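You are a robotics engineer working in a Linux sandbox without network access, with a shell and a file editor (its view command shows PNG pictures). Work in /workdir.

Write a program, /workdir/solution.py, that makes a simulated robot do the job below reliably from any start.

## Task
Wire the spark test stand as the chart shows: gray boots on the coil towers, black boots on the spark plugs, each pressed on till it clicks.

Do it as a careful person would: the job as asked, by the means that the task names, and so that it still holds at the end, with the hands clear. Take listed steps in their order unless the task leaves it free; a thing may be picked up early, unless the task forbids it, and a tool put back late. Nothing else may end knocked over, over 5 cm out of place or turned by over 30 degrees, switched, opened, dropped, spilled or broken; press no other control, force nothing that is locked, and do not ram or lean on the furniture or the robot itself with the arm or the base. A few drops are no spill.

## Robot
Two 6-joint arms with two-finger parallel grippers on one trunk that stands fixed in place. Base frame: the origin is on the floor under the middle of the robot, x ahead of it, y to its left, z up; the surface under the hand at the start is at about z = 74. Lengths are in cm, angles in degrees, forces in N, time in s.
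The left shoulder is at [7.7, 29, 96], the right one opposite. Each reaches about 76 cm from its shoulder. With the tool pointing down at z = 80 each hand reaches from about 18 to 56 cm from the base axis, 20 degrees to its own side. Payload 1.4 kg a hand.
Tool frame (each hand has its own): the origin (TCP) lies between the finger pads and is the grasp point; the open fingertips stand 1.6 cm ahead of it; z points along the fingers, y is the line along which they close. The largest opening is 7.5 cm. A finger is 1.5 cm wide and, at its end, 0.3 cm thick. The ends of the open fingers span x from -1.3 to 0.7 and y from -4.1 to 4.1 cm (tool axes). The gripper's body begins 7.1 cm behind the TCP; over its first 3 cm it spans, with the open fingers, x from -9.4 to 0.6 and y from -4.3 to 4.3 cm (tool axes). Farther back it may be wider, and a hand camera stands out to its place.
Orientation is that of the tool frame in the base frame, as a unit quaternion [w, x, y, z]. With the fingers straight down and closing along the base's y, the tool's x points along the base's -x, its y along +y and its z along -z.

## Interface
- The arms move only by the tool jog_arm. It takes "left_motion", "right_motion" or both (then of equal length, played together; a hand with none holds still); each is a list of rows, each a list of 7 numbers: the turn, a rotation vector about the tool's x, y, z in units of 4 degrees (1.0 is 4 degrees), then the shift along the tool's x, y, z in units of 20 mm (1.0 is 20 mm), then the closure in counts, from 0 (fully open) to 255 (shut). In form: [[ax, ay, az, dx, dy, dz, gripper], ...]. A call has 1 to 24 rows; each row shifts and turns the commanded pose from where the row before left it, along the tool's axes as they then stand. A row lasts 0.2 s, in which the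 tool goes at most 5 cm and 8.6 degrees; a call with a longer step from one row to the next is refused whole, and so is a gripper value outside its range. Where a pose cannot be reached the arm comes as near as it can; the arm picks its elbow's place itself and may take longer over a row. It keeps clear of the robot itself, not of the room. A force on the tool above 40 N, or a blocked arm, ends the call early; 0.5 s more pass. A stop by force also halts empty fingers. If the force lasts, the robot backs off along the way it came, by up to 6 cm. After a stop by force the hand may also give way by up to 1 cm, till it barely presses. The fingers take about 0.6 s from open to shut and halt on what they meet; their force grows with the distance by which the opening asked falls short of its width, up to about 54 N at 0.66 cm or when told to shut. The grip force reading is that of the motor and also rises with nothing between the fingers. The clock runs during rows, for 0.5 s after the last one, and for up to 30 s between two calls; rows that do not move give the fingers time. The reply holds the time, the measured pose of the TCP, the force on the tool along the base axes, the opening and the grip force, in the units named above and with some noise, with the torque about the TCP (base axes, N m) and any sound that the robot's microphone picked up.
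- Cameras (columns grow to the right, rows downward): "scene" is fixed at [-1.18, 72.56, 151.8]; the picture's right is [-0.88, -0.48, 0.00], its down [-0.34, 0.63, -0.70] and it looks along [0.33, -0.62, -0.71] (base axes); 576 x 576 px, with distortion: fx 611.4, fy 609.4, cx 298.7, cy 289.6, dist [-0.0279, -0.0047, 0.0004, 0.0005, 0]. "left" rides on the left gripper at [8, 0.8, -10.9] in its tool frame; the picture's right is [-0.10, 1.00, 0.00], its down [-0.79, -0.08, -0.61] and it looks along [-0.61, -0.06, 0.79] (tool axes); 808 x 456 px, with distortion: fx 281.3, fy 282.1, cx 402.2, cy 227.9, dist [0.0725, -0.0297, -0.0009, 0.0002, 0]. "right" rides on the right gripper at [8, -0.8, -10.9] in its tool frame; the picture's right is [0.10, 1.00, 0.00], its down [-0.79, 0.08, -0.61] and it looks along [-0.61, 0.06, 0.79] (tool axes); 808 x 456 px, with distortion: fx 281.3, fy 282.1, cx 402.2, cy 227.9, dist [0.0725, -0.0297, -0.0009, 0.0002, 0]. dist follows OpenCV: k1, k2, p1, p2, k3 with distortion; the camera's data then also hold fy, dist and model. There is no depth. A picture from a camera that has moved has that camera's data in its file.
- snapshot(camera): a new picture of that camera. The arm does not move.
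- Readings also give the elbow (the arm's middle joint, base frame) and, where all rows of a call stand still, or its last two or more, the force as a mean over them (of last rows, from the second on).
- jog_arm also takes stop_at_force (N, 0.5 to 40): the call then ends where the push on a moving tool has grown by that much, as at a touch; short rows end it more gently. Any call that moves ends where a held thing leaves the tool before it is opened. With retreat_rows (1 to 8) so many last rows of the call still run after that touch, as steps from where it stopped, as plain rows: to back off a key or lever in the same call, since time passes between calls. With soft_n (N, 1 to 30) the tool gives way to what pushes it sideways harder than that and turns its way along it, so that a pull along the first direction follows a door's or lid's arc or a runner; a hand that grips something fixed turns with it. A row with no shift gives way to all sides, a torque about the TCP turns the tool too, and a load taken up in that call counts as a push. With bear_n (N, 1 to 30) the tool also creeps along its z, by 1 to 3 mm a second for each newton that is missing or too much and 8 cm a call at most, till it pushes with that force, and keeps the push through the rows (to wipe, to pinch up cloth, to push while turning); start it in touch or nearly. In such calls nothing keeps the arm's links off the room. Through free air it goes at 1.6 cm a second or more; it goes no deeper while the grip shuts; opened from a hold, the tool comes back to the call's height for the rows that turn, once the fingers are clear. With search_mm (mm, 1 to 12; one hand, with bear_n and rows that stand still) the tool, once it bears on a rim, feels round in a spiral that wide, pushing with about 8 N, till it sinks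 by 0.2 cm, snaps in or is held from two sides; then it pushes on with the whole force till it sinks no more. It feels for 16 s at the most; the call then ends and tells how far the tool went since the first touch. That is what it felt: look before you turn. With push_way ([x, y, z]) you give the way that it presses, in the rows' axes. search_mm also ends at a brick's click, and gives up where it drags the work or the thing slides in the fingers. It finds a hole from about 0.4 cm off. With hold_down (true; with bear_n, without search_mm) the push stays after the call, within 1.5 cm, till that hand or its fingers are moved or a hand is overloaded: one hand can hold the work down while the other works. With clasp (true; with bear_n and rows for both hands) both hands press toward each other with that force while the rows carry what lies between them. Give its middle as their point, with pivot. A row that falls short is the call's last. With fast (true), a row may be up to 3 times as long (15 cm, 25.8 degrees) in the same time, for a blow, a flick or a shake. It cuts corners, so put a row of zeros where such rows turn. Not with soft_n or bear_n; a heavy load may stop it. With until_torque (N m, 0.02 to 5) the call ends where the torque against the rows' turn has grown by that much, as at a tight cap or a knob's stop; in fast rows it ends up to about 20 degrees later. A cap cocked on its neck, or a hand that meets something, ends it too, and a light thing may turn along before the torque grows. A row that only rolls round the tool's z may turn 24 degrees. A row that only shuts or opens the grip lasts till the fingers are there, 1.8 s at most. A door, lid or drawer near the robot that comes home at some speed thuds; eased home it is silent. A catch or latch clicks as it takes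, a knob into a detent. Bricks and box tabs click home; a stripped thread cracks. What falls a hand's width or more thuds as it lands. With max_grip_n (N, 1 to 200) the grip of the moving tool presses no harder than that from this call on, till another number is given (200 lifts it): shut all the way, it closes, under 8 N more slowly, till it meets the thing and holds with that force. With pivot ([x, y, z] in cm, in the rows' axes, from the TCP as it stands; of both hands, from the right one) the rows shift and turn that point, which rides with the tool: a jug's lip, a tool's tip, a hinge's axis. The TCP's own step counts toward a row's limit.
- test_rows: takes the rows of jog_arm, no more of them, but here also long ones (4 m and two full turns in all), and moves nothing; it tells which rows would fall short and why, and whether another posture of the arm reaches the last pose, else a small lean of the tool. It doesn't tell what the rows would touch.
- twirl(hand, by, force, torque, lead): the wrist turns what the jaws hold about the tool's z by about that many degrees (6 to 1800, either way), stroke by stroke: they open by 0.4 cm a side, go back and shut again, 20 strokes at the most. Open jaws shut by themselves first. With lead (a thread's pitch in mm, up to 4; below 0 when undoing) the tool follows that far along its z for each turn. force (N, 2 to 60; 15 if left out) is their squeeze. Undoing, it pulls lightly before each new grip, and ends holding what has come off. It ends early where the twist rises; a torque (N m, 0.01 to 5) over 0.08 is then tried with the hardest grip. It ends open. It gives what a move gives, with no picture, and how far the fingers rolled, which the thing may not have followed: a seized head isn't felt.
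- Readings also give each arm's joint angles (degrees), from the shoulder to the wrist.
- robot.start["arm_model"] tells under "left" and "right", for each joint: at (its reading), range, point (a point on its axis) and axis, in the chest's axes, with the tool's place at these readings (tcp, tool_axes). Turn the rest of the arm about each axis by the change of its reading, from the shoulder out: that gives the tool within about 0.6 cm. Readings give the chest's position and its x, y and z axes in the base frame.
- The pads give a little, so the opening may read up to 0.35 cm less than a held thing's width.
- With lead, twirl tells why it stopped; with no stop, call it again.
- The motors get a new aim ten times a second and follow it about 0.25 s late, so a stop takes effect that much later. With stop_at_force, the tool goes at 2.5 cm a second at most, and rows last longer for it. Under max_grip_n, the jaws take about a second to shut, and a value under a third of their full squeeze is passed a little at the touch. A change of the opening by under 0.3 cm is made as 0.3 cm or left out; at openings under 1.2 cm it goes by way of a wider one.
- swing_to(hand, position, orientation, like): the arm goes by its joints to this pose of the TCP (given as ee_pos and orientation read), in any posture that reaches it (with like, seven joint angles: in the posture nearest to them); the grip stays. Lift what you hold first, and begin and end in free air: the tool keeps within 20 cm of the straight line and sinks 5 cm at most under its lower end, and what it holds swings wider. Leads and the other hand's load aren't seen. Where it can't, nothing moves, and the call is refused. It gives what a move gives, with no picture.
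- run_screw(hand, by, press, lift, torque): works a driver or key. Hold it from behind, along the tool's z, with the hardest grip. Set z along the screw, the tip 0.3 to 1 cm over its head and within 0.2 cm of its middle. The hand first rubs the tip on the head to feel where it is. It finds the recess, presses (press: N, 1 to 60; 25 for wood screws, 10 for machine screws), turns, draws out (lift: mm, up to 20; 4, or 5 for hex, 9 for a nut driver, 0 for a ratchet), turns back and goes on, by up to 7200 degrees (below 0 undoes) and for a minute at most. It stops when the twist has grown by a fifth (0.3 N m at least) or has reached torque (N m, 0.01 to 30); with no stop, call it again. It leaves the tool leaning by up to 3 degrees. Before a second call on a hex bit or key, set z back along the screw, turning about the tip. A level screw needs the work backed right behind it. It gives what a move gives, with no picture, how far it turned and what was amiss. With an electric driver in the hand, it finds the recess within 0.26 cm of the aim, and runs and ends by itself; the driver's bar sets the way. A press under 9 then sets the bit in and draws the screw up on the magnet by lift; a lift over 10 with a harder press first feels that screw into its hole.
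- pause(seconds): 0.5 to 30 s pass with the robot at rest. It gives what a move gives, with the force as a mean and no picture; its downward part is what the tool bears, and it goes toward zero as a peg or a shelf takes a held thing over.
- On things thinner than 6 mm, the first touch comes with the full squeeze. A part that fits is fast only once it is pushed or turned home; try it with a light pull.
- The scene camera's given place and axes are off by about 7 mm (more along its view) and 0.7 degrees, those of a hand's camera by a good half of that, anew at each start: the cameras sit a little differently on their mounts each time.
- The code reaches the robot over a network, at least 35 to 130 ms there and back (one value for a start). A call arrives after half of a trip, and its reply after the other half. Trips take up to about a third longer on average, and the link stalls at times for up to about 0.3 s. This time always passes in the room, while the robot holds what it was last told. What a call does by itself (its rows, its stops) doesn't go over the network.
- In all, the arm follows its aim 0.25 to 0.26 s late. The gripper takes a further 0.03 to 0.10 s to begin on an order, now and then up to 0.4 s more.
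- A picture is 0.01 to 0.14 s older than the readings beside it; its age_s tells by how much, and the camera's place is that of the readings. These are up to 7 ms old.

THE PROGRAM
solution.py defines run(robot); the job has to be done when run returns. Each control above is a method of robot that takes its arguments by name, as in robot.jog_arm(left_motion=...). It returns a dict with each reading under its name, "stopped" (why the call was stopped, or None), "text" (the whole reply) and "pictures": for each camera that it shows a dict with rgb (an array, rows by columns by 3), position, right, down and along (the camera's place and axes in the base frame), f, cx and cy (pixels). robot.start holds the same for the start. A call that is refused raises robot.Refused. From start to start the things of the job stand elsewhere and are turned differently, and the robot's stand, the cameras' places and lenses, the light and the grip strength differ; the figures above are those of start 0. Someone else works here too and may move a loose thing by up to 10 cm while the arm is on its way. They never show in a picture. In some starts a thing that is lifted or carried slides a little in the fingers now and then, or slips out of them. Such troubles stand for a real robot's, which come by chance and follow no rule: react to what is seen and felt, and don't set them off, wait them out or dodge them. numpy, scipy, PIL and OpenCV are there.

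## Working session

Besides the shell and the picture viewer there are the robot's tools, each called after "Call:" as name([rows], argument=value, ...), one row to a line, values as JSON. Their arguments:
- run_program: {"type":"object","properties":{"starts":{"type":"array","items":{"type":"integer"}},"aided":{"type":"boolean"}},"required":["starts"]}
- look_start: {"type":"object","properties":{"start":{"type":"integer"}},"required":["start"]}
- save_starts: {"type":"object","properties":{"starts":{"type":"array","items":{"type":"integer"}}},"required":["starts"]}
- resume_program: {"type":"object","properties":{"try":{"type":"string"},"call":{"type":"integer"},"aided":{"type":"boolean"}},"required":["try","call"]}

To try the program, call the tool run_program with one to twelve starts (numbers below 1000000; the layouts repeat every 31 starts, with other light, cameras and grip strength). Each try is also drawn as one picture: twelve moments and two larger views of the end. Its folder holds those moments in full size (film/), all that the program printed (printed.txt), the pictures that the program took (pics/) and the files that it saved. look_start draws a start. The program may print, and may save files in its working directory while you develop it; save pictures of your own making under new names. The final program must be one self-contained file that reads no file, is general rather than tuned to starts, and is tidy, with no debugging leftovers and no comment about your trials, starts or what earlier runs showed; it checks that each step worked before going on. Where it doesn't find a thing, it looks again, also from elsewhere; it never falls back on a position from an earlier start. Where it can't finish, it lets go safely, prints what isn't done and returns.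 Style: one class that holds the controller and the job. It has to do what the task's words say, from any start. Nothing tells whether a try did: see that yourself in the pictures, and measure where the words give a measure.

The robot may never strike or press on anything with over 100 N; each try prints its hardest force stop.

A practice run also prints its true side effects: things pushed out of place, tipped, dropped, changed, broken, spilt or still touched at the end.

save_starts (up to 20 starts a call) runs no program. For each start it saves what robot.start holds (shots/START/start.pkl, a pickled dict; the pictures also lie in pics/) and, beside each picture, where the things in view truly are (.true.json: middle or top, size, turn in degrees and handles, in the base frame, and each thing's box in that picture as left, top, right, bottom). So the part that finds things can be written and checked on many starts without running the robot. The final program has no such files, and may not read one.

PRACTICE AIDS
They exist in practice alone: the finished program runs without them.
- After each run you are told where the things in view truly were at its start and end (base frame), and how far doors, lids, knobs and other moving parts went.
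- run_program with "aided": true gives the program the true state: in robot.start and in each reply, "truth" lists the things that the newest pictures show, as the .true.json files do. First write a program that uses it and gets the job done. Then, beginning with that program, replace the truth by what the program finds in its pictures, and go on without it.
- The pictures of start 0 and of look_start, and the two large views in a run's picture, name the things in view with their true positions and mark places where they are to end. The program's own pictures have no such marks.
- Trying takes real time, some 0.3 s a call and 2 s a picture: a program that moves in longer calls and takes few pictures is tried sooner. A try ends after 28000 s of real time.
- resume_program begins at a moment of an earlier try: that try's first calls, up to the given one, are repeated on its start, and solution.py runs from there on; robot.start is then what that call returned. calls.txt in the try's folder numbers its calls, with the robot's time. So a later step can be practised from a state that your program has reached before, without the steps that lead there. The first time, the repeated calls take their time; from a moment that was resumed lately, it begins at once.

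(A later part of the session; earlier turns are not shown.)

```bash
cd /workdir; grep -n "== op\|#\|plan \|held \|seen " runs/035_start524/log.txt | sed -n '/C->C/,$p' | cut -c1-200 | head -120; cat dev/t65.py; cat dev/off.py
```

```text
782:== op 14 C->C c645 t884 real 1665
793:    plan g[-11.51  21.5    0.95] yaw-93 up2 m1.04 -> left cost 4.87 grip [1.98 0.22 0.9 ] y0 l-14 p13 cpu 0.1
794:    plan g[ 0.43 29.41  0.98] yaw-79 up1 m1.03 -> left cost 0.00 grip [1.98 0.   0.93] y-0 l0 p13 cpu 0.2
795:    plan g[11.74 23.53  0.7 ] yaw-54 up0 m0.94 -> left cost 1.81 grip [1.98 0.11 0.92] y-0 l-7 p13 cpu 0.2
796:    # LEAD look 132 g[ 0.43 29.41  0.98] yaw-79 up1 m1.03 wing 1 ends 2 others 2
797:    plan g[ 0.43 29.41  0.98] yaw-79 up1 m1.03 -> left cost 0.00 grip [1.98 0.   0.93] y-0 l0 p13 cpu 0.2
798:    plan g[ 0.43 29.41  0.98] yaw-79 up1 m1.03 -> left cost 0.00 grip [1.98 0.   0.93] y-0 l0 p13 cpu 0.2
801:    plan g[ 0.15 29.26  1.  ] yaw-79 up-1 m1.00 -> left cost 0.00 grip [1.98 0.   0.93] y-0 l0 p13 cpu 0.1
815:    # NOTE c669 look 136 the boot has turned in the fingers
818:== op 15 C->C c675 t955 real 1796
828:    plan g[-6.15 25.36  0.85] yaw-77 up-1 m1.04 -> left cost 0.23 grip [1.98 0.   0.93] y-0 l0 p13 cpu 0.3
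829:    plan g[11.71 23.35  0.74] yaw-52 up0 m0.92 -> left cost 1.17 grip [1.98 0.11 0.92] y-0 l-7 p13 cpu 0.3
830:    # LEAD look 140 g[-6.15 25.36  0.85] yaw-77 up-1 m1.04 wing 1 ends 2 others 1
831:    plan g[-6.15 25.36  0.85] yaw-77 up-1 m1.04 -> left cost 0.23 grip [1.98 0.   0.93] y-0 l0 p13 cpu 0.2
832:    plan g[-6.15 25.36  0.85] yaw-77 up-1 m1.04 -> left cost 0.23 grip [1.98 0.   0.93] y-0 l0 p13 cpu 0.3
835:    plan g[-6.15 25.34  1.06] yaw-77 up-1 m1.04 -> left cost 0.21 grip [1.98 0.   0.93] y-0 l0 p13 cpu 0.2
849:    held moved 0.06 grip [2.12 0.03 0.94] y-0 l0 p11 mouth [-1.    6.09  4.37] 
853:    held moved 0.01 grip [2.13 0.04 0.94] y-0 l0 p11 mouth [-0.67  5.85  3.78] 
883:    held moved 0.10 grip [2.22 0.04 0.96] y-0 l0 p8 mouth [-0.63  6.01  4.03] 
909:    held moved 0.01 grip [2.23 0.04 0.96] y-0 l0 p9 mouth [-0.59  6.08  3.65] 
931:    held moved 0.02 grip [2.22 0.04 0.96] y-0 l0 p8 mouth [-0.66  6.05  4.14] 
948:    # NOTE c785 look 149 the boot has turned in the fingers
951:== op 16 C->C c791 t1099 real 2073
962:    plan g[-5.9  24.53  0.73] yaw-77 up-1 m1.04 -> left cost 0.00 grip [1.98 0.   0.93] y-0 l0 p13 cpu 0.1
963:    plan g[11.66 23.43  0.61] yaw-54 up-0 m0.92 -> left cost 2.09 grip [1.98 0.11 0.92] y-0 l-7 p13 cpu 0.1
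964:    # LEAD look 153 g[-5.9  24.53  0.73] yaw-77 up-1 m1.04 wing 1 ends 2 others 1
965:    plan g[-5.9  24.53  0.73] yaw-77 up-1 m1.04 -> left cost 0.00 grip [1.98 0.   0.93] y-0 l0 p13 cpu 0.1
966:    plan g[-5.9  24.53  0.73] yaw-77 up-1 m1.04 -> left cost 0.00 grip [1.98 0.   0.93] y-0 l0 p13 cpu 0.1
969:    plan g[-5.91 24.48  1.06] yaw-77 up-1 m1.04 -> left cost 0.00 grip [1.98 0.   0.93] y-0 l0 p13 cpu 0.2
983:    held moved 0.24 grip [2.   0.07 0.92] y-1 l0 p9 mouth [-1.03  6.17  4.58] 
987:    held moved 0.03 grip [2.   0.08 0.92] y-1 l0 p8 mouth [-0.59  5.97  3.77] 
1013:    held moved 0.01 grip [2.   0.08 0.92] y-1 l0 p8 mouth [-0.46  6.03  4.05] 
1039:    held moved 0.01 grip [1.99 0.08 0.92] y-1 l0 p8 mouth [-0.62  5.88  3.51] 
1054:    held moved 0.01 grip [1.99 0.07 0.92] y-1 l0 p8 mouth [-0.61  5.98  4.23] 
1084:    held moved 0.05 grip [1.96 0.06 0.91] y-1 l0 p9 mouth [-0.56  5.95  3.34] 
1095:    # NOTE c915 look 162 the boot wouldn't go on
1098:== op 17 C->C c921 t1254 real 2339
1109:    plan g[-5.29 23.48  0.63] yaw-73 up-1 m1.03 -> left cost 0.00 grip [1.98 0.   0.93] y-0 l0 p13 cpu 0.2
1110:    plan g[11.66 23.46  0.58] yaw-53 up-1 m0.93 -> left cost 1.90 grip [1.98 0.11 0.92] y-0 l-7 p13 cpu 0.2
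1111:    # LEAD look 166 g[-5.29 23.48  0.63] yaw-73 up-1 m1.03 wing 1 ends 2 others 1
1112:    plan g[-5.29 23.48  0.63] yaw-73 up-1 m1.03 -> left cost 0.00 grip [1.98 0.   0.93] y-0 l0 p13 cpu 0.2
1113:    plan g[-5.29 23.48  0.63] yaw-73 up-1 m1.03 -> left cost 0.00 grip [1.98 0.   0.93] y-0 l0 p13 cpu 0.2
1116:    plan g[-5.3  23.42  1.09] yaw-73 up-1 m1.00 -> left cost 0.00 grip [1.98 0.   0.93] y-0 l0 p13 cpu 0.4
1130:    held moved 0.07 grip [1.97 0.04 0.88] y-0 l0 p12 mouth [-1.22  6.1   4.44] 
1134:    held moved 0.01 grip [1.97 0.04 0.88] y-0 l0 p11 mouth [-0.66  5.98  3.78] 
1165:    held moved 0.01 grip [1.96 0.05 0.88] y-0 l0 p11 mouth [-0.59  6.1   3.97] 
1186:    seen C g[-1.19  5.93  3.8 ] yaw3 up2 m1.01 mouth [0.91 0.04 0.1 ]
1187:    # NOTE c995 look 173 the boot didn't click
1190:== op 18 C->C c997 t1350 real 2494
1191:    plan g[-1.19  6.    3.76] yaw0 up0 m0.00 -> left cost 1.22 grip [1.98 0.11 0.92] y-0 l-7 p13 cpu 0.3
1195:    seen C g[-1.26  5.96  3.87] yaw3 up2 m1.04 mouth [0.84 0.06 0.17]
1198:    seen C g[-1.37  5.93  3.88] yaw3 up2 m1.04 mouth [0.73 0.05 0.18]
1214:    held moved 0.08 grip [2.12 0.05 0.8 ] y-1 l0 p12 mouth [-1.04  6.    4.73] 
1218:    held moved 0.01 grip [2.12 0.06 0.8 ] y-1 l0 p12 mouth [-0.63  5.92  3.75] 
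1234:    held moved 0.01 grip [2.12 0.06 0.81] y-1 l0 p12 mouth [-0.63  5.9   3.96] 
1255:    seen C g[-0.45  5.99  3.76] yaw1 up-1 m1.04 mouth [ 1.65  0.01 -0.02]
1256:== op 19 C->3 c1052 t1403 real 2613
1262:    # BLACK look 181 b[-3.02 14.5   0.75] yaw24 up-1 m1.04
1263:    plan b[-3.02 14.5   0.75] yaw24 up-1 m1.04 -> right cost 2.92 grip [ 1.98 -0.11  0.92] y-0 l7 p13 cpu 0.4
1264:    plan b[-5.52 14.5   0.88] yaw24 up0 m0.00 -> right cost 0.59 grip [ 2.41 -0.12  0.97] y0 l7 p5 cpu 0.3
1265:    plan b[-7.02 14.5   0.88] yaw24 up0 m0.00 -> left cost 0.52 grip [3.28 0.12 1.01] y0 l-7 p-10 cpu 0.3
1266:    plan b[-7.02 17.5   0.88] yaw24 up0 m0.00 -> left cost 0.29 grip [3.28 0.   1.02] y-0 l0 p-10 cpu 0.3
1267:    plan b[-7.02 11.5   0.88] yaw24 up0 m0.00 -> right cost 0.39 grip [ 3.08 -0.12  0.99] y-0 l7 p1 cpu 0.3
1268:    plan b[-4.02 18.5   0.88] yaw24 up0 m0.00 -> left cost 0.17 grip [3.08 0.   1.  ] y-0 l0 p1 cpu 0.3
1269:    plan b[-4.02 10.5   0.88] yaw24 up0 m0.00 -> right cost 1.10 grip [2.05 0.   0.96] y-0 l0 p9 cpu 0.3
1270:    plan b[-4.02 18.5   0.88] yaw24 up0 m0.00 -> left cost 0.17 grip [3.08 0.   1.  ] y-0 l0 p1 cpu 0.3
1271:    # DRAW b[-3.02 14.5   0.75] yaw24 up-1 m1.04 (-1, 4, 0) left 0.15 [-7.41 12.59  1.99] y24 l-8 p-13
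1272:    # PINCH look 182
1287:    # BLACK look 184 b[-3.48 17.56  0.8 ] yaw36 up-1 m1.04
1288:    plan b[-3.48 17.56  0.8 ] yaw36 up-1 m1.04 -> left cost 0.16 grip [3.01 0.   0.98] y-0 l0 p5 cpu 0.3
1289:    plan b[-3.48 17.56  0.8 ] yaw36 up-1 m1.04 -> left cost 0.16 grip [3.01 0.   0.98] y-0 l0 p5 cpu 0.3
1292:    plan b[-3.54 17.54  0.88] yaw36 up-1 m1.04 -> left cost 0.17 grip [3.08 0.   1.  ] y-0 l0 p1 cpu 0.1
1303:    held moved 0.08 grip [3.07 0.01 0.98] y-0 l0 p0 mouth [ 4.67  6.15 13.33] 
1307:    held moved 0.01 grip [ 3.08 -0.01  0.99] y0 l-0 p1 mouth [ 5.33  5.9  10.37] 
1322:    seen 3 b[ 4.89  6.16 10.29] yaw-2 up-1 m0.96 mouth [ 1.57  0.06 -0.11]
1323:== op 20 B->B c1103 t1475 real 2735
1333:    plan g[11.75 23.5   0.57] yaw-52 up-0 m0.92 -> left cost 1.08 grip [2.28 0.11 0.92] y-0 l-7 p13 cpu 0.1
1334:    plan g[ 0.53 29.04  0.81] yaw-69 up1 m1.02 -> left cost 0.00 grip [1.98 0.   0.93] y-0 l0 p13 cpu 0.1
1335:    # LEAD look 194 g[ 0.53 29.04  0.81] yaw-69 up1 m1.02 wing 1 ends 1 others 1
1336:    plan g[ 0.53 29.04  0.81] yaw-69 up1 m1.02 -> left cost 0.00 grip [1.98 0.   0.93] y-0 l0 p13 cpu 0.1
1337:    plan g[ 0.53 29.04  0.81] yaw-69 up1 m1.02 -> left cost 0.00 grip [1.98 0.   0.93] y-0 l0 p13 cpu 0.1
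1340:    plan g[ 0.43 28.9   0.98] yaw-69 up-1 m1.00 -> left cost 0.00 grip [1.98 0.   0.93] y-0 l0 p13 cpu 0.1
1354:    held moved 0.03 grip [2.1  0.02 0.91] y-0 l0 p12 mouth [-1.11  9.99  4.6 ] 
1358:    held moved 0.01 grip [2.1  0.01 0.91] y-0 l0 p13 mouth [-0.67 10.06  3.74] 
1391:    held moved 0.01 grip [2.1  0.01 0.91] y-0 l0 p12 mouth [-0.46 10.01  3.97] 
1413:    seen B g[-0.41 10.    3.74] yaw-0 up-1 m1.04 mouth [ 1.68 -0.01 -0.06]
1414:== op 21 B->2 c1183 t1574 real 2972
1421:    # BLACK look 203 b[-3.   19.69  0.74] yaw28 up-1 m1.04
1422:    plan b[-3.   19.69  0.74] yaw28 up-1 m1.04 -> left cost 0.19 grip [2.71 0.   0.98] y-0 l0 p5 cpu 0.3
1423:    plan b[-3.   19.69  0.74] yaw28 up-1 m1.04 -> left cost 0.19 grip [2.71 0.   0.98] y-0 l0 p5 cpu 0.3
1426:    plan b[-3.11 19.7   0.86] yaw28 up-2 m1.04 -> left cost 0.15 grip [3.01 0.   0.98] y-0 l0 p5 cpu 0.1
1434:      !! call 1198 stopped in row 5 (left hand): the held thing left the tool; the commanded pose is now the measured one ['heard: thud', 'stopped in row 5 (left hand): the held thing left the to
1436:    # NOTE c1198 look 206 the arm was stopped on its way
1439:== op 22 B->2 c1201 t1603 real 3015
1446:    # BLACK look 208 b[-1.63 19.58  0.78] yaw23 up-1 m1.04
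1447:    plan b[-1.63 19.58  0.78] yaw23 up-1 m1.04 -> left cost 1.37 grip [2.27 0.   1.01] y-0 l0 p-4 cpu 0.3
1448:    plan b[-4.13 19.58  0.88] yaw23 up0 m0.00 -> left cost 0.17 grip [3.08 0.   1.  ] y-0 l0 p1 cpu 0.3
1449:    plan b[-5.63 19.58  0.88] yaw23 up0 m0.00 -> left cost 0.23 grip [3.17 0.   1.01] y-0 l0 p-4 cpu 0.3
1450:    plan b[-5.63 22.58  0.88] yaw23 up0 m0.00 -> left cost 0.23 grip [3.17 0.   1.01] y-0 l0 p-4 cpu 0.2
1451:    plan b[-5.63 16.58  0.88] yaw23 up0 m0.00 -> left cost 0.35 grip [3.28 0.   1.02] y-0 l0 p-10 cpu 0.3
1452:    plan b[-2.63 23.58  0.88] yaw23 up0 m0.00 -> left cost 0.17 grip [3.08 0.   1.  ] y-0 l0 p1 cpu 0.2
1453:    plan b[-2.63 15.58  0.88] yaw23 up0 m0.00 -> left cost 1.54 grip [2.18 0.12 0.99] y-0 l-7 p1 cpu 0.3
1454:    plan b[-7.63 19.58  0.88] yaw23 up0 m0.00 -> left cost 0.29 grip [3.28 0.   1.02] y-0 l0 p-10 cpu 0.2
1455:    plan b[-4.13 19.58  0.88] yaw23 up0 m0.00 -> left cost 0.17 grip [3.08 0.   1.  ] y-0 l0 p1 cpu 0.3
1456:    # DRAW b[-1.63 19.58  0.78] yaw23 up-1 m1.04 (-2.5, 0, 0) left 0.01 [-6.03 17.71  1.76] y23 l0 p-7
1457:    # PINCH look 209
1472:    # BLACK look 211 b[-3.89 20.03  0.79] yaw33 up-1 m1.04
1473:    plan b[-3.89 20.03  0.79] yaw33 up-1 m1.04 -> left cost 0.17 grip [3.08 0.   1.  ] y-0 l0 p1 cpu 0.3
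1474:    plan b[-3.89 20.03  0.79] yaw33 up-1 m1.04 -> left cost 0.17 grip [3.08 0.   1.  ] y-0 l0 p1 cpu 0.3
1477:    plan b[-3.97 20.02  0.85] yaw33 up-1 m1.04 -> left cost 0.17 grip [3.08 0.   1.  ] y-0 l0 p1 cpu 0.1
1488:    held moved 0.11 grip [3.09 0.02 0.98] y-0 l0 p1 mouth [ 4.6  10.23 13.32] 
1492:    held moved 0.02 grip [ 3.1  -0.01  0.98] y0 l-0 p1 mouth [ 5.33 10.11 10.47] 
1515:    seen 2 b[ 5.61 10.14 10.26] yaw-1 up-2 m1.03 mouth [ 2.29  0.08 -0.18]
1516:== op 23 A->A c1261 t1685 real 3119
1526:    plan g[11.93 23.75  0.63] yaw-52 up2 m0.94 -> left cost 1.61 grip [1.45 0.12 0.95] y0 l-7 p9 cpu 0.1
1527:    # LEAD look 221 g[11.93 23.75  0.63] yaw-52 up2 m0.94 wing 1 ends 2 others 0
1528:    plan g[11.93 23.75  0.63] yaw-52 up2 m0.94 -> left cost 1.61 grip [1.45 0.12 0.95] y0 l-7 p9 cpu 0.1
1529:    # PINCHPLAN cost 0.64 [ 5.11 35.13  1.66] y99 l0 p-0
1530:    plan g[11.93 23.75  0.63] yaw-52 up2 m0.94 -> left cost 0.85 grip [2.57 0.12 1.  ] y-0 l-7 p-4 cpu 0.1
1531:    plan g[11.93 23.75  0.63] yaw-52 up2 m0.94 -> left cost 0.85 grip [2.57 0.12 1.  ] y-0 l-7 p-4 cpu 0.1
exec(open('/workdir/dev/off.py').read())
import glob,re
W=lambda *a:None
for run,s in [(34,493),(34,487),(33,459),(33,456),(34,465),(34,466)]:
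    log=open(f'/workdir/runs/{run:03d}_start{s}/log.txt').read().split('\n')
    post=None; seen=set()
    for l in log:
        m=re.match(r'== op \d+ (\w)->(\w)',l)
        if m: post=m.group(2)
        m=re.search(r'# LEAD look (\d+)',l)
        if m and post not in seen:
            seen.add(post)
            d,L=state(run,s,int(m.group(1))); hand=d.hand=hand_at(side_of(post))
            grips,dis=grip_choices('gray',False); c=d.post_strain(hand,post,grips)+dis
            r,g=np.unravel_index(c.argmin(),c.shape); G=grips[g]
            fixed=d.fixed[np.linalg.norm(d.fixed[:,1:3]-tip_of(post)[1:],axis=1)>.01]
            def body(T):
                based=stand_pose(d.errors)@T; q,room=joints_for(hand,based,joint_errors(d.errors,hand)); read=chain(hand,q)[0]
                return min(body_clearance(hand_corners(frame(A[:3,:3],read[:3,3])[None],hand,1.9))[0] for A in (based,read))
            P=lambda dep:boot_on(post,dep).pose@ROLLS[r]@G
            print(s,post,f"x{d.errors[12]:.1f} cost {c.min():.2f} {pdesc(ROLLS[r]@G)} housing {ball_clearance(P(1.75)[None],1.92,fixed)[0]:.2f} open {ball_clearance(P(1.75)[None],3.2,d.obstacles(post))[0]:.2f} body {body(P(-.7)):.2f} {body(P(-1.3)):.2f}")
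# offline harness: ideal arm
import pickle,sys,os,time
os.makedirs('/tmp/mock',exist_ok=True); os.chdir('/tmp/mock'); open('log.txt','w')
exec(open('/workdir/solution.py').read())
def W(*a): print(*a)
class R:
    class Refused(Exception): pass
    def __init__(s):
        s.start=pickle.load(open('/workdir/shots/0/start.pkl','rb')); s.r=dict(s.start); s.n=0; s.truth=None
    def jog_arm(s,**k):
        for h in HANDS:
            if h+'_motion' in k:
                T=frame(Rotation.from_quat(np.roll(s.r[h+'_orientation'],-1)).as_matrix(),s.r[h+'_ee_pos'])
                for row in k[h+'_motion']:
                    assert np.linalg.norm(row[:3])*4<8.6 and np.linalg.norm(row[3:6])*2<5,row
                    T=T@nudge(np.array(row[:6])*np.repeat([np.radians(4),2],3))
                s.r=dict(s.r); s.r[h+'_orientation']=np.roll(Rotation.from_matrix(T[:3,:3]).as_quat(),1); s.r[h+'_ee_pos']=T[:3,3]; s.r[h+'_finger_gap']=max(7.5*(1-row[6]/255),1.8); s.r['stopped']=None; s.r['text']='t:'
        return s.r
def loadv(run,s,n):
    d=pickle.load(open(f'/workdir/runs/{int(run):03d}_start{s}/v{n:03d}.pkl','rb')); p=dict(d['pic']); p['rgb']=cv2.imdecode(p['rgb'],1)
    v=view_of(p); v.rgb=p['rgb']; v.pose=d['mount']; v.hidden=grown(hand_mask(v,d['gap']),1); v.pose=d['pose']; return v,d
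def state(run,s,n):
    "state at the leads file of look n"
    L=pickle.load(open(f'/workdir/runs/{run:03d}_start{s}/leads{n:03d}.pkl','rb')); V=[loadv(run,s,k) for k in L['shots']]; e=V[-1][1]
    d=Dev(R()); d.errors=e['errors']; d.hand=e['hand']; d.depths=e['depths']; d.loose=L['loose']; d.offset={h:joint_errors(d.errors,h).copy() for h in HANDS}
    for l in filter(None,[L['best']]+L['lying']): l.on_top=getattr(l,'on_top',False)
    d.chart=chart_balls(find_chart([v for v,_ in V])[0]); return d,[l for l in [L['best']]+L['lying'] if l]
```

```bash
cd /workdir; sed -n 1130,1256p runs/035_start524/log.txt | cut -c1-170
```

```text
    held moved 0.07 grip [1.97 0.04 0.88] y-0 l0 p12 mouth [-1.22  6.1   4.44] 
    reach c944 [-3.53  6.14  4.63] y-0 l-7 p12 [0.02 0.01 0.  ] F [-1.5, 0.5, 0.7]
    reach c945 [-2.83  6.14  4.63] y-0 l-7 p12 [-0.05  0.05  0.02] F [-3.2, 1.8, 0.2]
    look 171 c946 l share 0.92 at [-2.9   6.12  4.64] y-0 l-7 p12 corr [-0.01 -0.07 -0.  ] [ 0.04  0.15 -0.16] gap 1.91 cpu 1.9
    held moved 0.01 grip [1.97 0.04 0.88] y-0 l0 p11 mouth [-0.66  5.98  3.78] 
    slide C 3.2
      c947 mouth [-0.17  0.    0.02] ax [0.06 0.74] F [-1.8, 0.6, 0.9] lag [ 0.14 -0.    0.02] gap 1.91
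      c948 mouth [0.25 0.01 0.05] ax [0.17 0.12] F [-3.4, 1.6, 0.0] lag [ 0.11 -0.   -0.03] gap 1.91
      c949 mouth [0.54 0.02 0.01] ax [ 0.17 -0.03] F [-2.6, 1.0, -0.2] lag [ 0.22 -0.01 -0.01] gap 1.91
      c950 mouth [ 0.68  0.08 -0.01] ax [-0.41 -0.38] F [-5.1, 0.8, -0.9] lag [ 0.47 -0.1   0.02] gap 1.91
      c951 mouth [ 0.78  0.09 -0.03] ax [-0.3  -0.73] F [-5.2, 0.9, 2.4] lag [ 0.93 -0.17  0.11] gap 1.91
      c952 mouth [ 0.83  0.1  -0.04] ax [-0.4 -0.5] F [-3.2, 1.1, 2.3] lag [ 1.42 -0.23  0.22] gap 1.91
      c953 mouth [ 0.91  0.16 -0.03] ax [-0.6   0.21] F [-1.4, -1.4, 1.2] lag [ 1.81 -0.34  0.32] gap 1.91
      c954 mouth [ 1.04  0.18 -0.02] ax [-0.59  0.18] F [-8.2, 1.0, 0.2] lag [ 2.2  -0.45  0.43] gap 1.91
      c955 mouth [1.31 0.16 0.  ] ax [-0.25  0.29] F [-8.9, 0.2, 1.2] lag [ 2.48 -0.51  0.51] gap 1.91
      c956 mouth [ 1.41  0.2  -0.02] ax [-0.01  0.26] F [-14.0, 1.8, 3.0] lag [ 2.8  -0.58  0.58] gap 1.91
      c957 mouth [ 1.48  0.27 -0.02] ax [0.24 0.13] F [-18.2, -0.5, 2.0] lag [ 3.34 -0.71  0.73] gap 1.91
      c958 mouth [ 1.53  0.32 -0.04] ax [0.24 0.24] F [-19.9, -0.9, 6.5] lag [ 3.96 -0.86  0.94] gap 1.91
      c959 mouth [1.61 0.33 0.02] ax [0.49 0.23] F [-15.9, -6.5, 6.6] lag [ 4.65 -0.96  1.13] gap 1.91
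      c960 mouth [1.69 0.4  0.02] ax [0.49 0.33] F [-27.3, -1.1, 5.6] lag [ 5.51 -1.12  1.43] gap 1.91
      c961 mouth [1.82 0.49 0.02] ax [0.73 0.2 ] F [-34.4, -3.6, 6.9] lag [ 6.37 -1.31  1.77] gap 1.91
      !! call 962 stopped in row 2 (left hand): the force on the tool passed its limit at 40 N (the readings are from after the stop); the commanded pose is now the measu
      c962 mouth [1.21 0.21 0.01] ax [ 0.8  -0.92] F [-8.3, -7.3, 0.0] lag [0. 0. 0.] gap 1.91
      c963 mouth [ 1.25  0.23 -0.01] ax [ 0.58 -0.8 ] F [-8.1, -7.7, 1.0] lag [-0.03 -0.02  0.02] gap 1.91
    slide C -0.5
      c964 mouth [ 1.18  0.1  -0.03] ax [-0.4  0.3] F [0.5, -6.0, -1.2] lag [-0.56 -0.12 -0.  ] gap 1.91
      c965 mouth [ 1.12  0.05 -0.05] ax [-0.08  0.06] F [-2.5, 0.0, -0.1] lag [-1.01 -0.1  -0.03] gap 1.91
      c966 mouth [ 0.98 -0.07 -0.01] ax [ 0.48 -0.06] F [3.6, -3.1, -2.8] lag [-1.35  0.04 -0.09] gap 1.91
      c967 mouth [ 0.82 -0.15 -0.01] ax [ 0.58 -0.16] F [4.7, -3.8, -1.6] lag [-1.76  0.18 -0.13] gap 1.91
      c968 mouth [ 0.55 -0.14 -0.01] ax [ 0.6  -0.26] F [5.4, -2.5, -2.7] lag [-2.07  0.28 -0.15] gap 1.91
      c969 mouth [-0.89  0.4  -0.26] ax [ 0.12 -3.03] F [1.4, -0.2, 0.4] lag [-1.09 -0.2   0.1 ] gap 1.91
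      c970 mouth [-0.16  0.73 -0.26] ax [ 0.2  -1.92] F [-1.8, 1.0, 0.8] lag [-0.74 -0.34  0.02] gap 1.91
    reach c972 [-3.53  6.15  4.83] y-0 l-7 p12 [ 0.65  0.33 -0.1 ] [0.26 0.09 0.02] F [1.4, -0.4, -1.2]
    reach c975 [-2.83  6.15  4.83] y-0 l-7 p12 [ 0.26 -0.02  0.17] [0.08 0.08 0.03] [-0.01  0.06 -0.04] F [-2.6, 1.5, 0.5]
    look 172 c976 l share 0.92 at [-2.83  6.25  4.84] y-0 l-7 p12 corr [0.01 0.04 0.04] [-0.01 -0.19  0.05] gap 1.91 cpu 1.8
    held moved 0.01 grip [1.96 0.05 0.88] y-0 l0 p11 mouth [-0.59  6.1   3.97] 
    slide C 3.2
      c977 mouth [-0.1   0.05  0.21] ax [0.03 0.12] F [-3.1, 1.2, 0.4] lag [-0.7  -0.46  0.04] gap 1.91
      c978 mouth [ 0.33 -0.    0.2 ] ax [0.03 0.23] F [-1.9, 1.3, 0.1] lag [-0.73 -0.44  0.04] gap 1.91
      c979 mouth [0.55 0.06 0.12] ax [ 0.12 -0.39] F [-2.1, -0.6, 0.9] lag [-0.57 -0.5   0.11] gap 1.91
      c980 mouth [0.63 0.07 0.06] ax [ 0.   -0.76] F [-2.9, 1.5, -2.1] lag [-0.24 -0.55  0.23] gap 1.91
      c981 mouth [0.74 0.1  0.09] ax [-0.31 -0.28] F [-3.4, 0.7, -3.0] lag [ 0.16 -0.64  0.32] gap 1.91
      c982 mouth [0.83 0.11 0.12] ax [-0.52 -0.04] F [0.0, -2.5, -3.2] lag [ 0.61 -0.72  0.41] gap 1.91
      c983 mouth [0.95 0.17 0.08] ax [-0.65 -0.17] F [-7.3, 0.2, -4.0] lag [ 1.01 -0.86  0.56] gap 1.91
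      c984 mouth [1.02 0.17 0.12] ax [-0.64 -0.42] F [-7.1, 1.6, -5.7] lag [ 1.47 -0.96  0.66] gap 1.91
      c985 mouth [1.08 0.21 0.15] ax [-0.64 -0.06] F [-3.7, -2.7, -8.6] lag [ 1.94 -1.06  0.77] gap 1.91
      c986 mouth [1.49 0.2  0.16] ax [-0.48  1.08] F [-6.1, -0.6, -9.1] lag [ 2.12 -1.11  0.92] gap 1.91
      c987 mouth [1.61 0.27 0.14] ax [-0.13  0.47] F [-17.3, -2.5, -7.9] lag [ 2.42 -1.24  0.96] gap 1.91
      c988 mouth [1.66 0.29 0.19] ax [0.11 0.34] F [-20.7, -2.4, -6.2] lag [ 3.09 -1.36  1.1 ] gap 1.91
      c989 mouth [1.74 0.35 0.21] ax [0.34 0.33] F [-18.4, -6.1, -8.6] lag [ 3.77 -1.51  1.29] gap 1.91
      c990 mouth [1.84 0.46 0.2 ] ax [0.47 0.31] F [-22.6, -11.6, -7.0] lag [ 4.58 -1.74  1.58] gap 1.91
      !! call 991 stopped in row 2 (left hand): the force on the tool passed its limit at 40 N (the readings are from after the stop); the commanded pose is now the measu
      c991 mouth [1.3  0.23 0.1 ] ax [ 0.42 -0.81] F [-8.9, -8.0, -4.6] lag [0. 0. 0.] gap 1.91
      c992 mouth [1.34 0.25 0.1 ] ax [ 0.32 -0.7 ] F [-8.5, -7.8, -2.4] lag [-0.04 -0.02  0.  ] gap 1.91
    reach c994 [-0.91  6.61  9.95] y-0 l-7 p10 [ 0.52  0.28 -0.03] F [0.0, -0.6, -1.5]
    look 173 c995 l share 0.80 at [-0.55  6.85  9.95] y-0 l-7 p12 corr [-0.16 -0.04  0.03] [-0.07  0.06 -0.08] gap 3.23 cpu 1.7
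    seen C g[-1.19  5.93  3.8 ] yaw3 up2 m1.01 mouth [0.91 0.04 0.1 ]
    # NOTE c995 look 173 the boot didn't click
    reach c996 [-1.05  7.14 12.38] y-0 l-7 p12 [ 0.39  0.19 -0.05] F [1.6, -2.0, -1.1]
    reach c997 [-0.66  7.33 15.33] y0 l-6 p12 [ 0.38  0.24 -0.12] F [1.2, -0.6, -0.5]
== op 18 C->C c997 t1350 real 2494
    plan g[-1.19  6.    3.76] yaw0 up0 m0.00 -> left cost 1.22 grip [1.98 0.11 0.92] y-0 l-7 p13 cpu 0.3
      !! swing 999
    travel c999 t1353 l [-1.31  6.72  9.65] y-0 l-7 p13 err [0.1  0.06 0.01] q [ 38.   7. 130.  23.  94.  40.]
    look 174 c1000 l share 0.81 at [-1.22  6.98  9.53] y0 l-7 p14 corr [ 0.    0.2  -0.13] [ 0.08 -0.1   0.04] gap 3.23 cpu 2.0
    seen C g[-1.26  5.96  3.87] yaw3 up2 m1.04 mouth [0.84 0.06 0.17]
    reach c1001 [-1.41  6.07  4.79] y3 l-7 p15 [-0.02 -0.05  0.01] F [-0.2, 1.0, 1.6]
    look 175 c1002 l share 0.88 at [-1.31  5.93  4.71] y2 l-7 p15 corr [ 0.11 -0.09 -0.08] [0.02 0.06 0.03] gap 3.23 cpu 1.6
    seen C g[-1.37  5.93  3.88] yaw3 up2 m1.04 mouth [0.73 0.05 0.18]
    boot g[-1.37  5.93  3.88] yaw3 up2 m1.04 
    squeeze gap 1.91 52.1
    slide C -0.7
      c1004 mouth [ 0.67 -0.05  0.16] ax [0.48 0.74] F [-2.3, 1.9, 3.0] lag [-0.55  0.08 -0.2 ] gap 1.91
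      c1005 mouth [ 0.57 -0.09  0.12] ax [0.45 0.29] F [-1.2, 3.1, 6.9] lag [-0.93  0.16 -0.28] gap 1.91
      c1006 mouth [ 0.52 -0.14  0.1 ] ax [0.21 0.19] F [1.3, 2.1, 7.2] lag [-1.4   0.26 -0.36] gap 1.91
      c1007 mouth [ 0.41 -0.13  0.1 ] ax [ 0.54 -0.07] F [3.3, 1.1, 8.0] lag [-1.77  0.34 -0.43] gap 1.91
      c1008 mouth [ 0.35 -0.12  0.07] ax [ 0.42 -0.18] F [5.8, 1.9, 8.3] lag [-2.24  0.39 -0.47] gap 1.91
      c1009 mouth [ 0.1  -0.14  0.06] ax [ 0.52 -0.28] F [6.3, 1.1, 8.6] lag [-2.47  0.49 -0.52] gap 1.91
      c1010 mouth [ 0.07 -0.14  0.03] ax [ 0.29 -0.15] F [5.9, 1.6, 10.7] lag [-2.85  0.54 -0.52] gap 1.91
      c1011 mouth [-2.99  0.49 -0.43] ax [-0.19 -7.04] F [-1.4, 2.4, -0.6] lag [-0.45 -0.02 -0.08] gap 1.91
      c1012 mouth [-3.01  0.48 -0.37] ax [-0.19 -7.15] F [0.9, 0.3, 0.6] lag [ 0.01  0.01 -0.06] gap 1.91
    follow c1013 [-3.13  6.06  5.62] y-0 l-7 p14 F [0.5, -0.1, 1.0] gap 1.91
    travel c1013 t1367 l [-3.32  6.1   4.58] y-0 l-7 p13 err [ 0.19 -0.04  1.04] q [ 42.  11. 137.  11.  94.  43.]
    look 176 c1014 l share 0.90 at [-3.14  6.15  5.48] y-1 l-7 p14 corr [-0.01  0.09 -0.14] [ 0.   -0.03 -0.05] gap 1.91 cpu 1.9
    held moved 0.08 grip [2.12 0.05 0.8 ] y-1 l0 p12 mouth [-1.04  6.    4.73] 
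    reach c1015 [-3.38  6.15  4.55] y-1 l-7 p12 [0.07 0.04 0.07] F [-0.2, 0.2, 0.9]
    reach c1017 [-2.68  6.15  4.55] y-1 l-7 p12 [ 0.15 -0.01  0.06] [-0.02  0.02 -0.03] F [-0.8, 1.1, 0.6]
    look 177 c1018 l share 0.89 at [-2.72  6.08  4.52] y-1 l-6 p13 corr [-0.02 -0.1  -0.  ] [ 0.18  0.03 -0.09] gap 1.91 cpu 1.7
    held moved 0.01 grip [2.12 0.06 0.8 ] y-1 l0 p12 mouth [-0.63  5.92  3.75] 
    slide C 3.2
      c1019 mouth [-0.11  0.09 -0.02] ax [0.04 0.66] F [-1.8, 0.2, 1.2] lag [ 0.08 -0.11  0.04] gap 1.91
      c1020 mouth [-0.09  0.11 -0.06] ax [-0.09 -0.75] F [-3.9, 2.5, 2.5] lag [ 0.45 -0.16  0.07] gap 1.91
      c1021 mouth [-0.04  0.13 -0.05] ax [-0.44 -0.51] F [-1.8, 0.4, 4.0] lag [ 0.83 -0.26  0.16] gap 1.91
      c1022 mouth [ 0.    0.14 -0.05] ax [-0.54 -0.28] F [-4.8, 0.9, 3.3] lag [ 1.26 -0.35  0.27] gap 1.91
      c1023 mouth [ 0.08  0.13 -0.01] ax [-0.49  0.19] F [-4.0, -0.3, 0.9] lag [ 1.66 -0.39  0.35] gap 1.91
      c1024 mouth [ 0.13  0.14 -0.01] ax [-0.39  0.18] F [-6.6, 0.6, 2.8] lag [ 2.11 -0.47  0.45] gap 1.91
      c1025 mouth [0.2  0.17 0.02] ax [-0.63  0.17] F [-8.6, 0.7, 4.2] lag [ 2.51 -0.58  0.53] gap 1.91
      c1026 mouth [-0.06  0.07 -0.03] ax [-0.68 -0.62] F [-1.2, -0.2, 1.0] lag [0.25 0.09 0.04] gap 1.91
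    slide C -0.5
      c1027 mouth [-0.74 -0.28 -0.12] ax [ 0.96 -0.59] F [1.6, -1.7, -1.8] lag [ 0.03 -0.08  0.14] gap 1.91
      c1028 mouth [-0.77 -0.25 -0.22] ax [ 0.96 -0.59] F [-0.6, 1.1, 0.2] lag [ 0.03 -0.03  0.1 ] gap 1.91
    reach c1029 [-3.38  6.16  4.75] y-1 l-7 p12 [-0.04 -0.2  -0.04] F [2.7, -2.0, -1.8]
    reach c1031 [-2.68  6.16  4.75] y-1 l-7 p12 [ 0.   -0.31  0.01] [-0.02 -0.09 -0.02] F [-1.9, 1.1, -0.6]
    look 178 c1032 l share 0.91 at [-2.71  6.05  4.73] y-0 l-7 p12 corr [-0.02 -0.02 -0.  ] [-0.09  0.04 -0.11] gap 1.91 cpu 2.1
    held moved 0.01 grip [2.12 0.06 0.81] y-1 l0 p12 mouth [-0.63  5.9   3.96] 
    slide C 3.2
      c1033 mouth [-0.03 -0.02  0.3 ] ax [0.33 0.54] F [0.3, -1.7, -1.0] lag [-0.01 -0.01  0.02] gap 1.91
      c1034 mouth [ 0.2  -0.03  0.2 ] ax [-0.04 -0.52] F [-3.8, 1.2, 2.7] lag [0.14 0.02 0.05] gap 1.91
      c1035 mouth [ 0.28 -0.    0.21] ax [-0.15 -0.53] F [-1.6, 1.6, 2.4] lag [ 0.46 -0.01  0.07] gap 1.91
      c1036 mouth [0.36 0.05 0.21] ax [-0.03 -0.56] F [-4.1, 1.2, 2.2] lag [ 0.89 -0.08  0.14] gap 1.91
      c1037 mouth [0.41 0.06 0.18] ax [-0.24 -0.07] F [-4.3, 1.0, 3.5] lag [ 1.36 -0.12  0.25] gap 1.91
      c1038 mouth [0.57 0.08 0.25] ax [-0.57  0.16] F [-5.3, 1.0, 1.8] lag [ 1.67 -0.2   0.29] gap 1.91
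      c1039 mouth [0.65 0.16 0.21] ax [-0.44  0.38] F [-5.2, -1.0, 2.3] lag [ 2.19 -0.31  0.41] gap 1.91
      c1040 mouth [1.06 0.15 0.22] ax [-0.31  0.71] F [-4.9, -0.6, 3.2] lag [ 2.29 -0.38  0.5 ] gap 1.91
      c1041 mouth [1.13 0.17 0.18] ax [-0.43 -0.  ] F [-10.9, 1.6, 5.2] lag [ 2.62 -0.45  0.53] gap 1.91
      c1042 mouth [1.24 0.18 0.21] ax [-0.56 -0.24] F [-12.0, -0.2, 3.1] lag [ 3.04 -0.56  0.64] gap 1.91
      c1043 mouth [1.32 0.25 0.19] ax [-0.31 -0.39] F [-13.2, 0.2, 7.5] lag [ 3.63 -0.69  0.82] gap 1.91
      c1044 mouth [1.4  0.23 0.2 ] ax [-0.76 -0.26] F [-12.5, 1.0, 6.3] lag [ 4.31 -0.79  1.05] gap 1.91
      c1045 mouth [1.49 0.29 0.23] ax [-0.74  0.09] F [-11.8, -1.4, 8.3] lag [ 5.08 -0.94  1.33] gap 1.91
      c1046 mouth [1.62 0.33 0.23] ax [-0.85  0.2 ] F [-18.2, 0.5, 8.8] lag [ 5.95 -1.07  1.69] gap 1.91
      !! call 1047 None ['heard: snap']
      c1047 mouth [2.05 0.34 0.28] ax [-0.93  1.01] F [-19.4, 1.5, 5.9] lag [ 6.56 -1.18  2.03] gap 1.91
      c1048 mouth [1.53 0.05 0.26] ax [-1.   -0.25] F [-2.7, -1.2, -3.0] lag [0.51 0.28 0.01] gap 1.91
    reach c1051 [-0.66  6.45  9.95] y-3 l-7 p12 [ 0.09 -0.89 -0.09] [ 0.05 -0.29 -0.07] F [2.2, -1.6, -0.3]
    look 179 c1052 l share 0.82 at [-0.72  6.19  9.91] y-2 l-9 p11 corr [-0.11  0.04  0.03] [-0.03 -0.    0.02] gap 3.23 cpu 1.8
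    seen C g[-0.45  5.99  3.76] yaw1 up-1 m1.04 mouth [ 1.65  0.01 -0.02]
== op 19 C->3 c1052 t1403 real 2613
```

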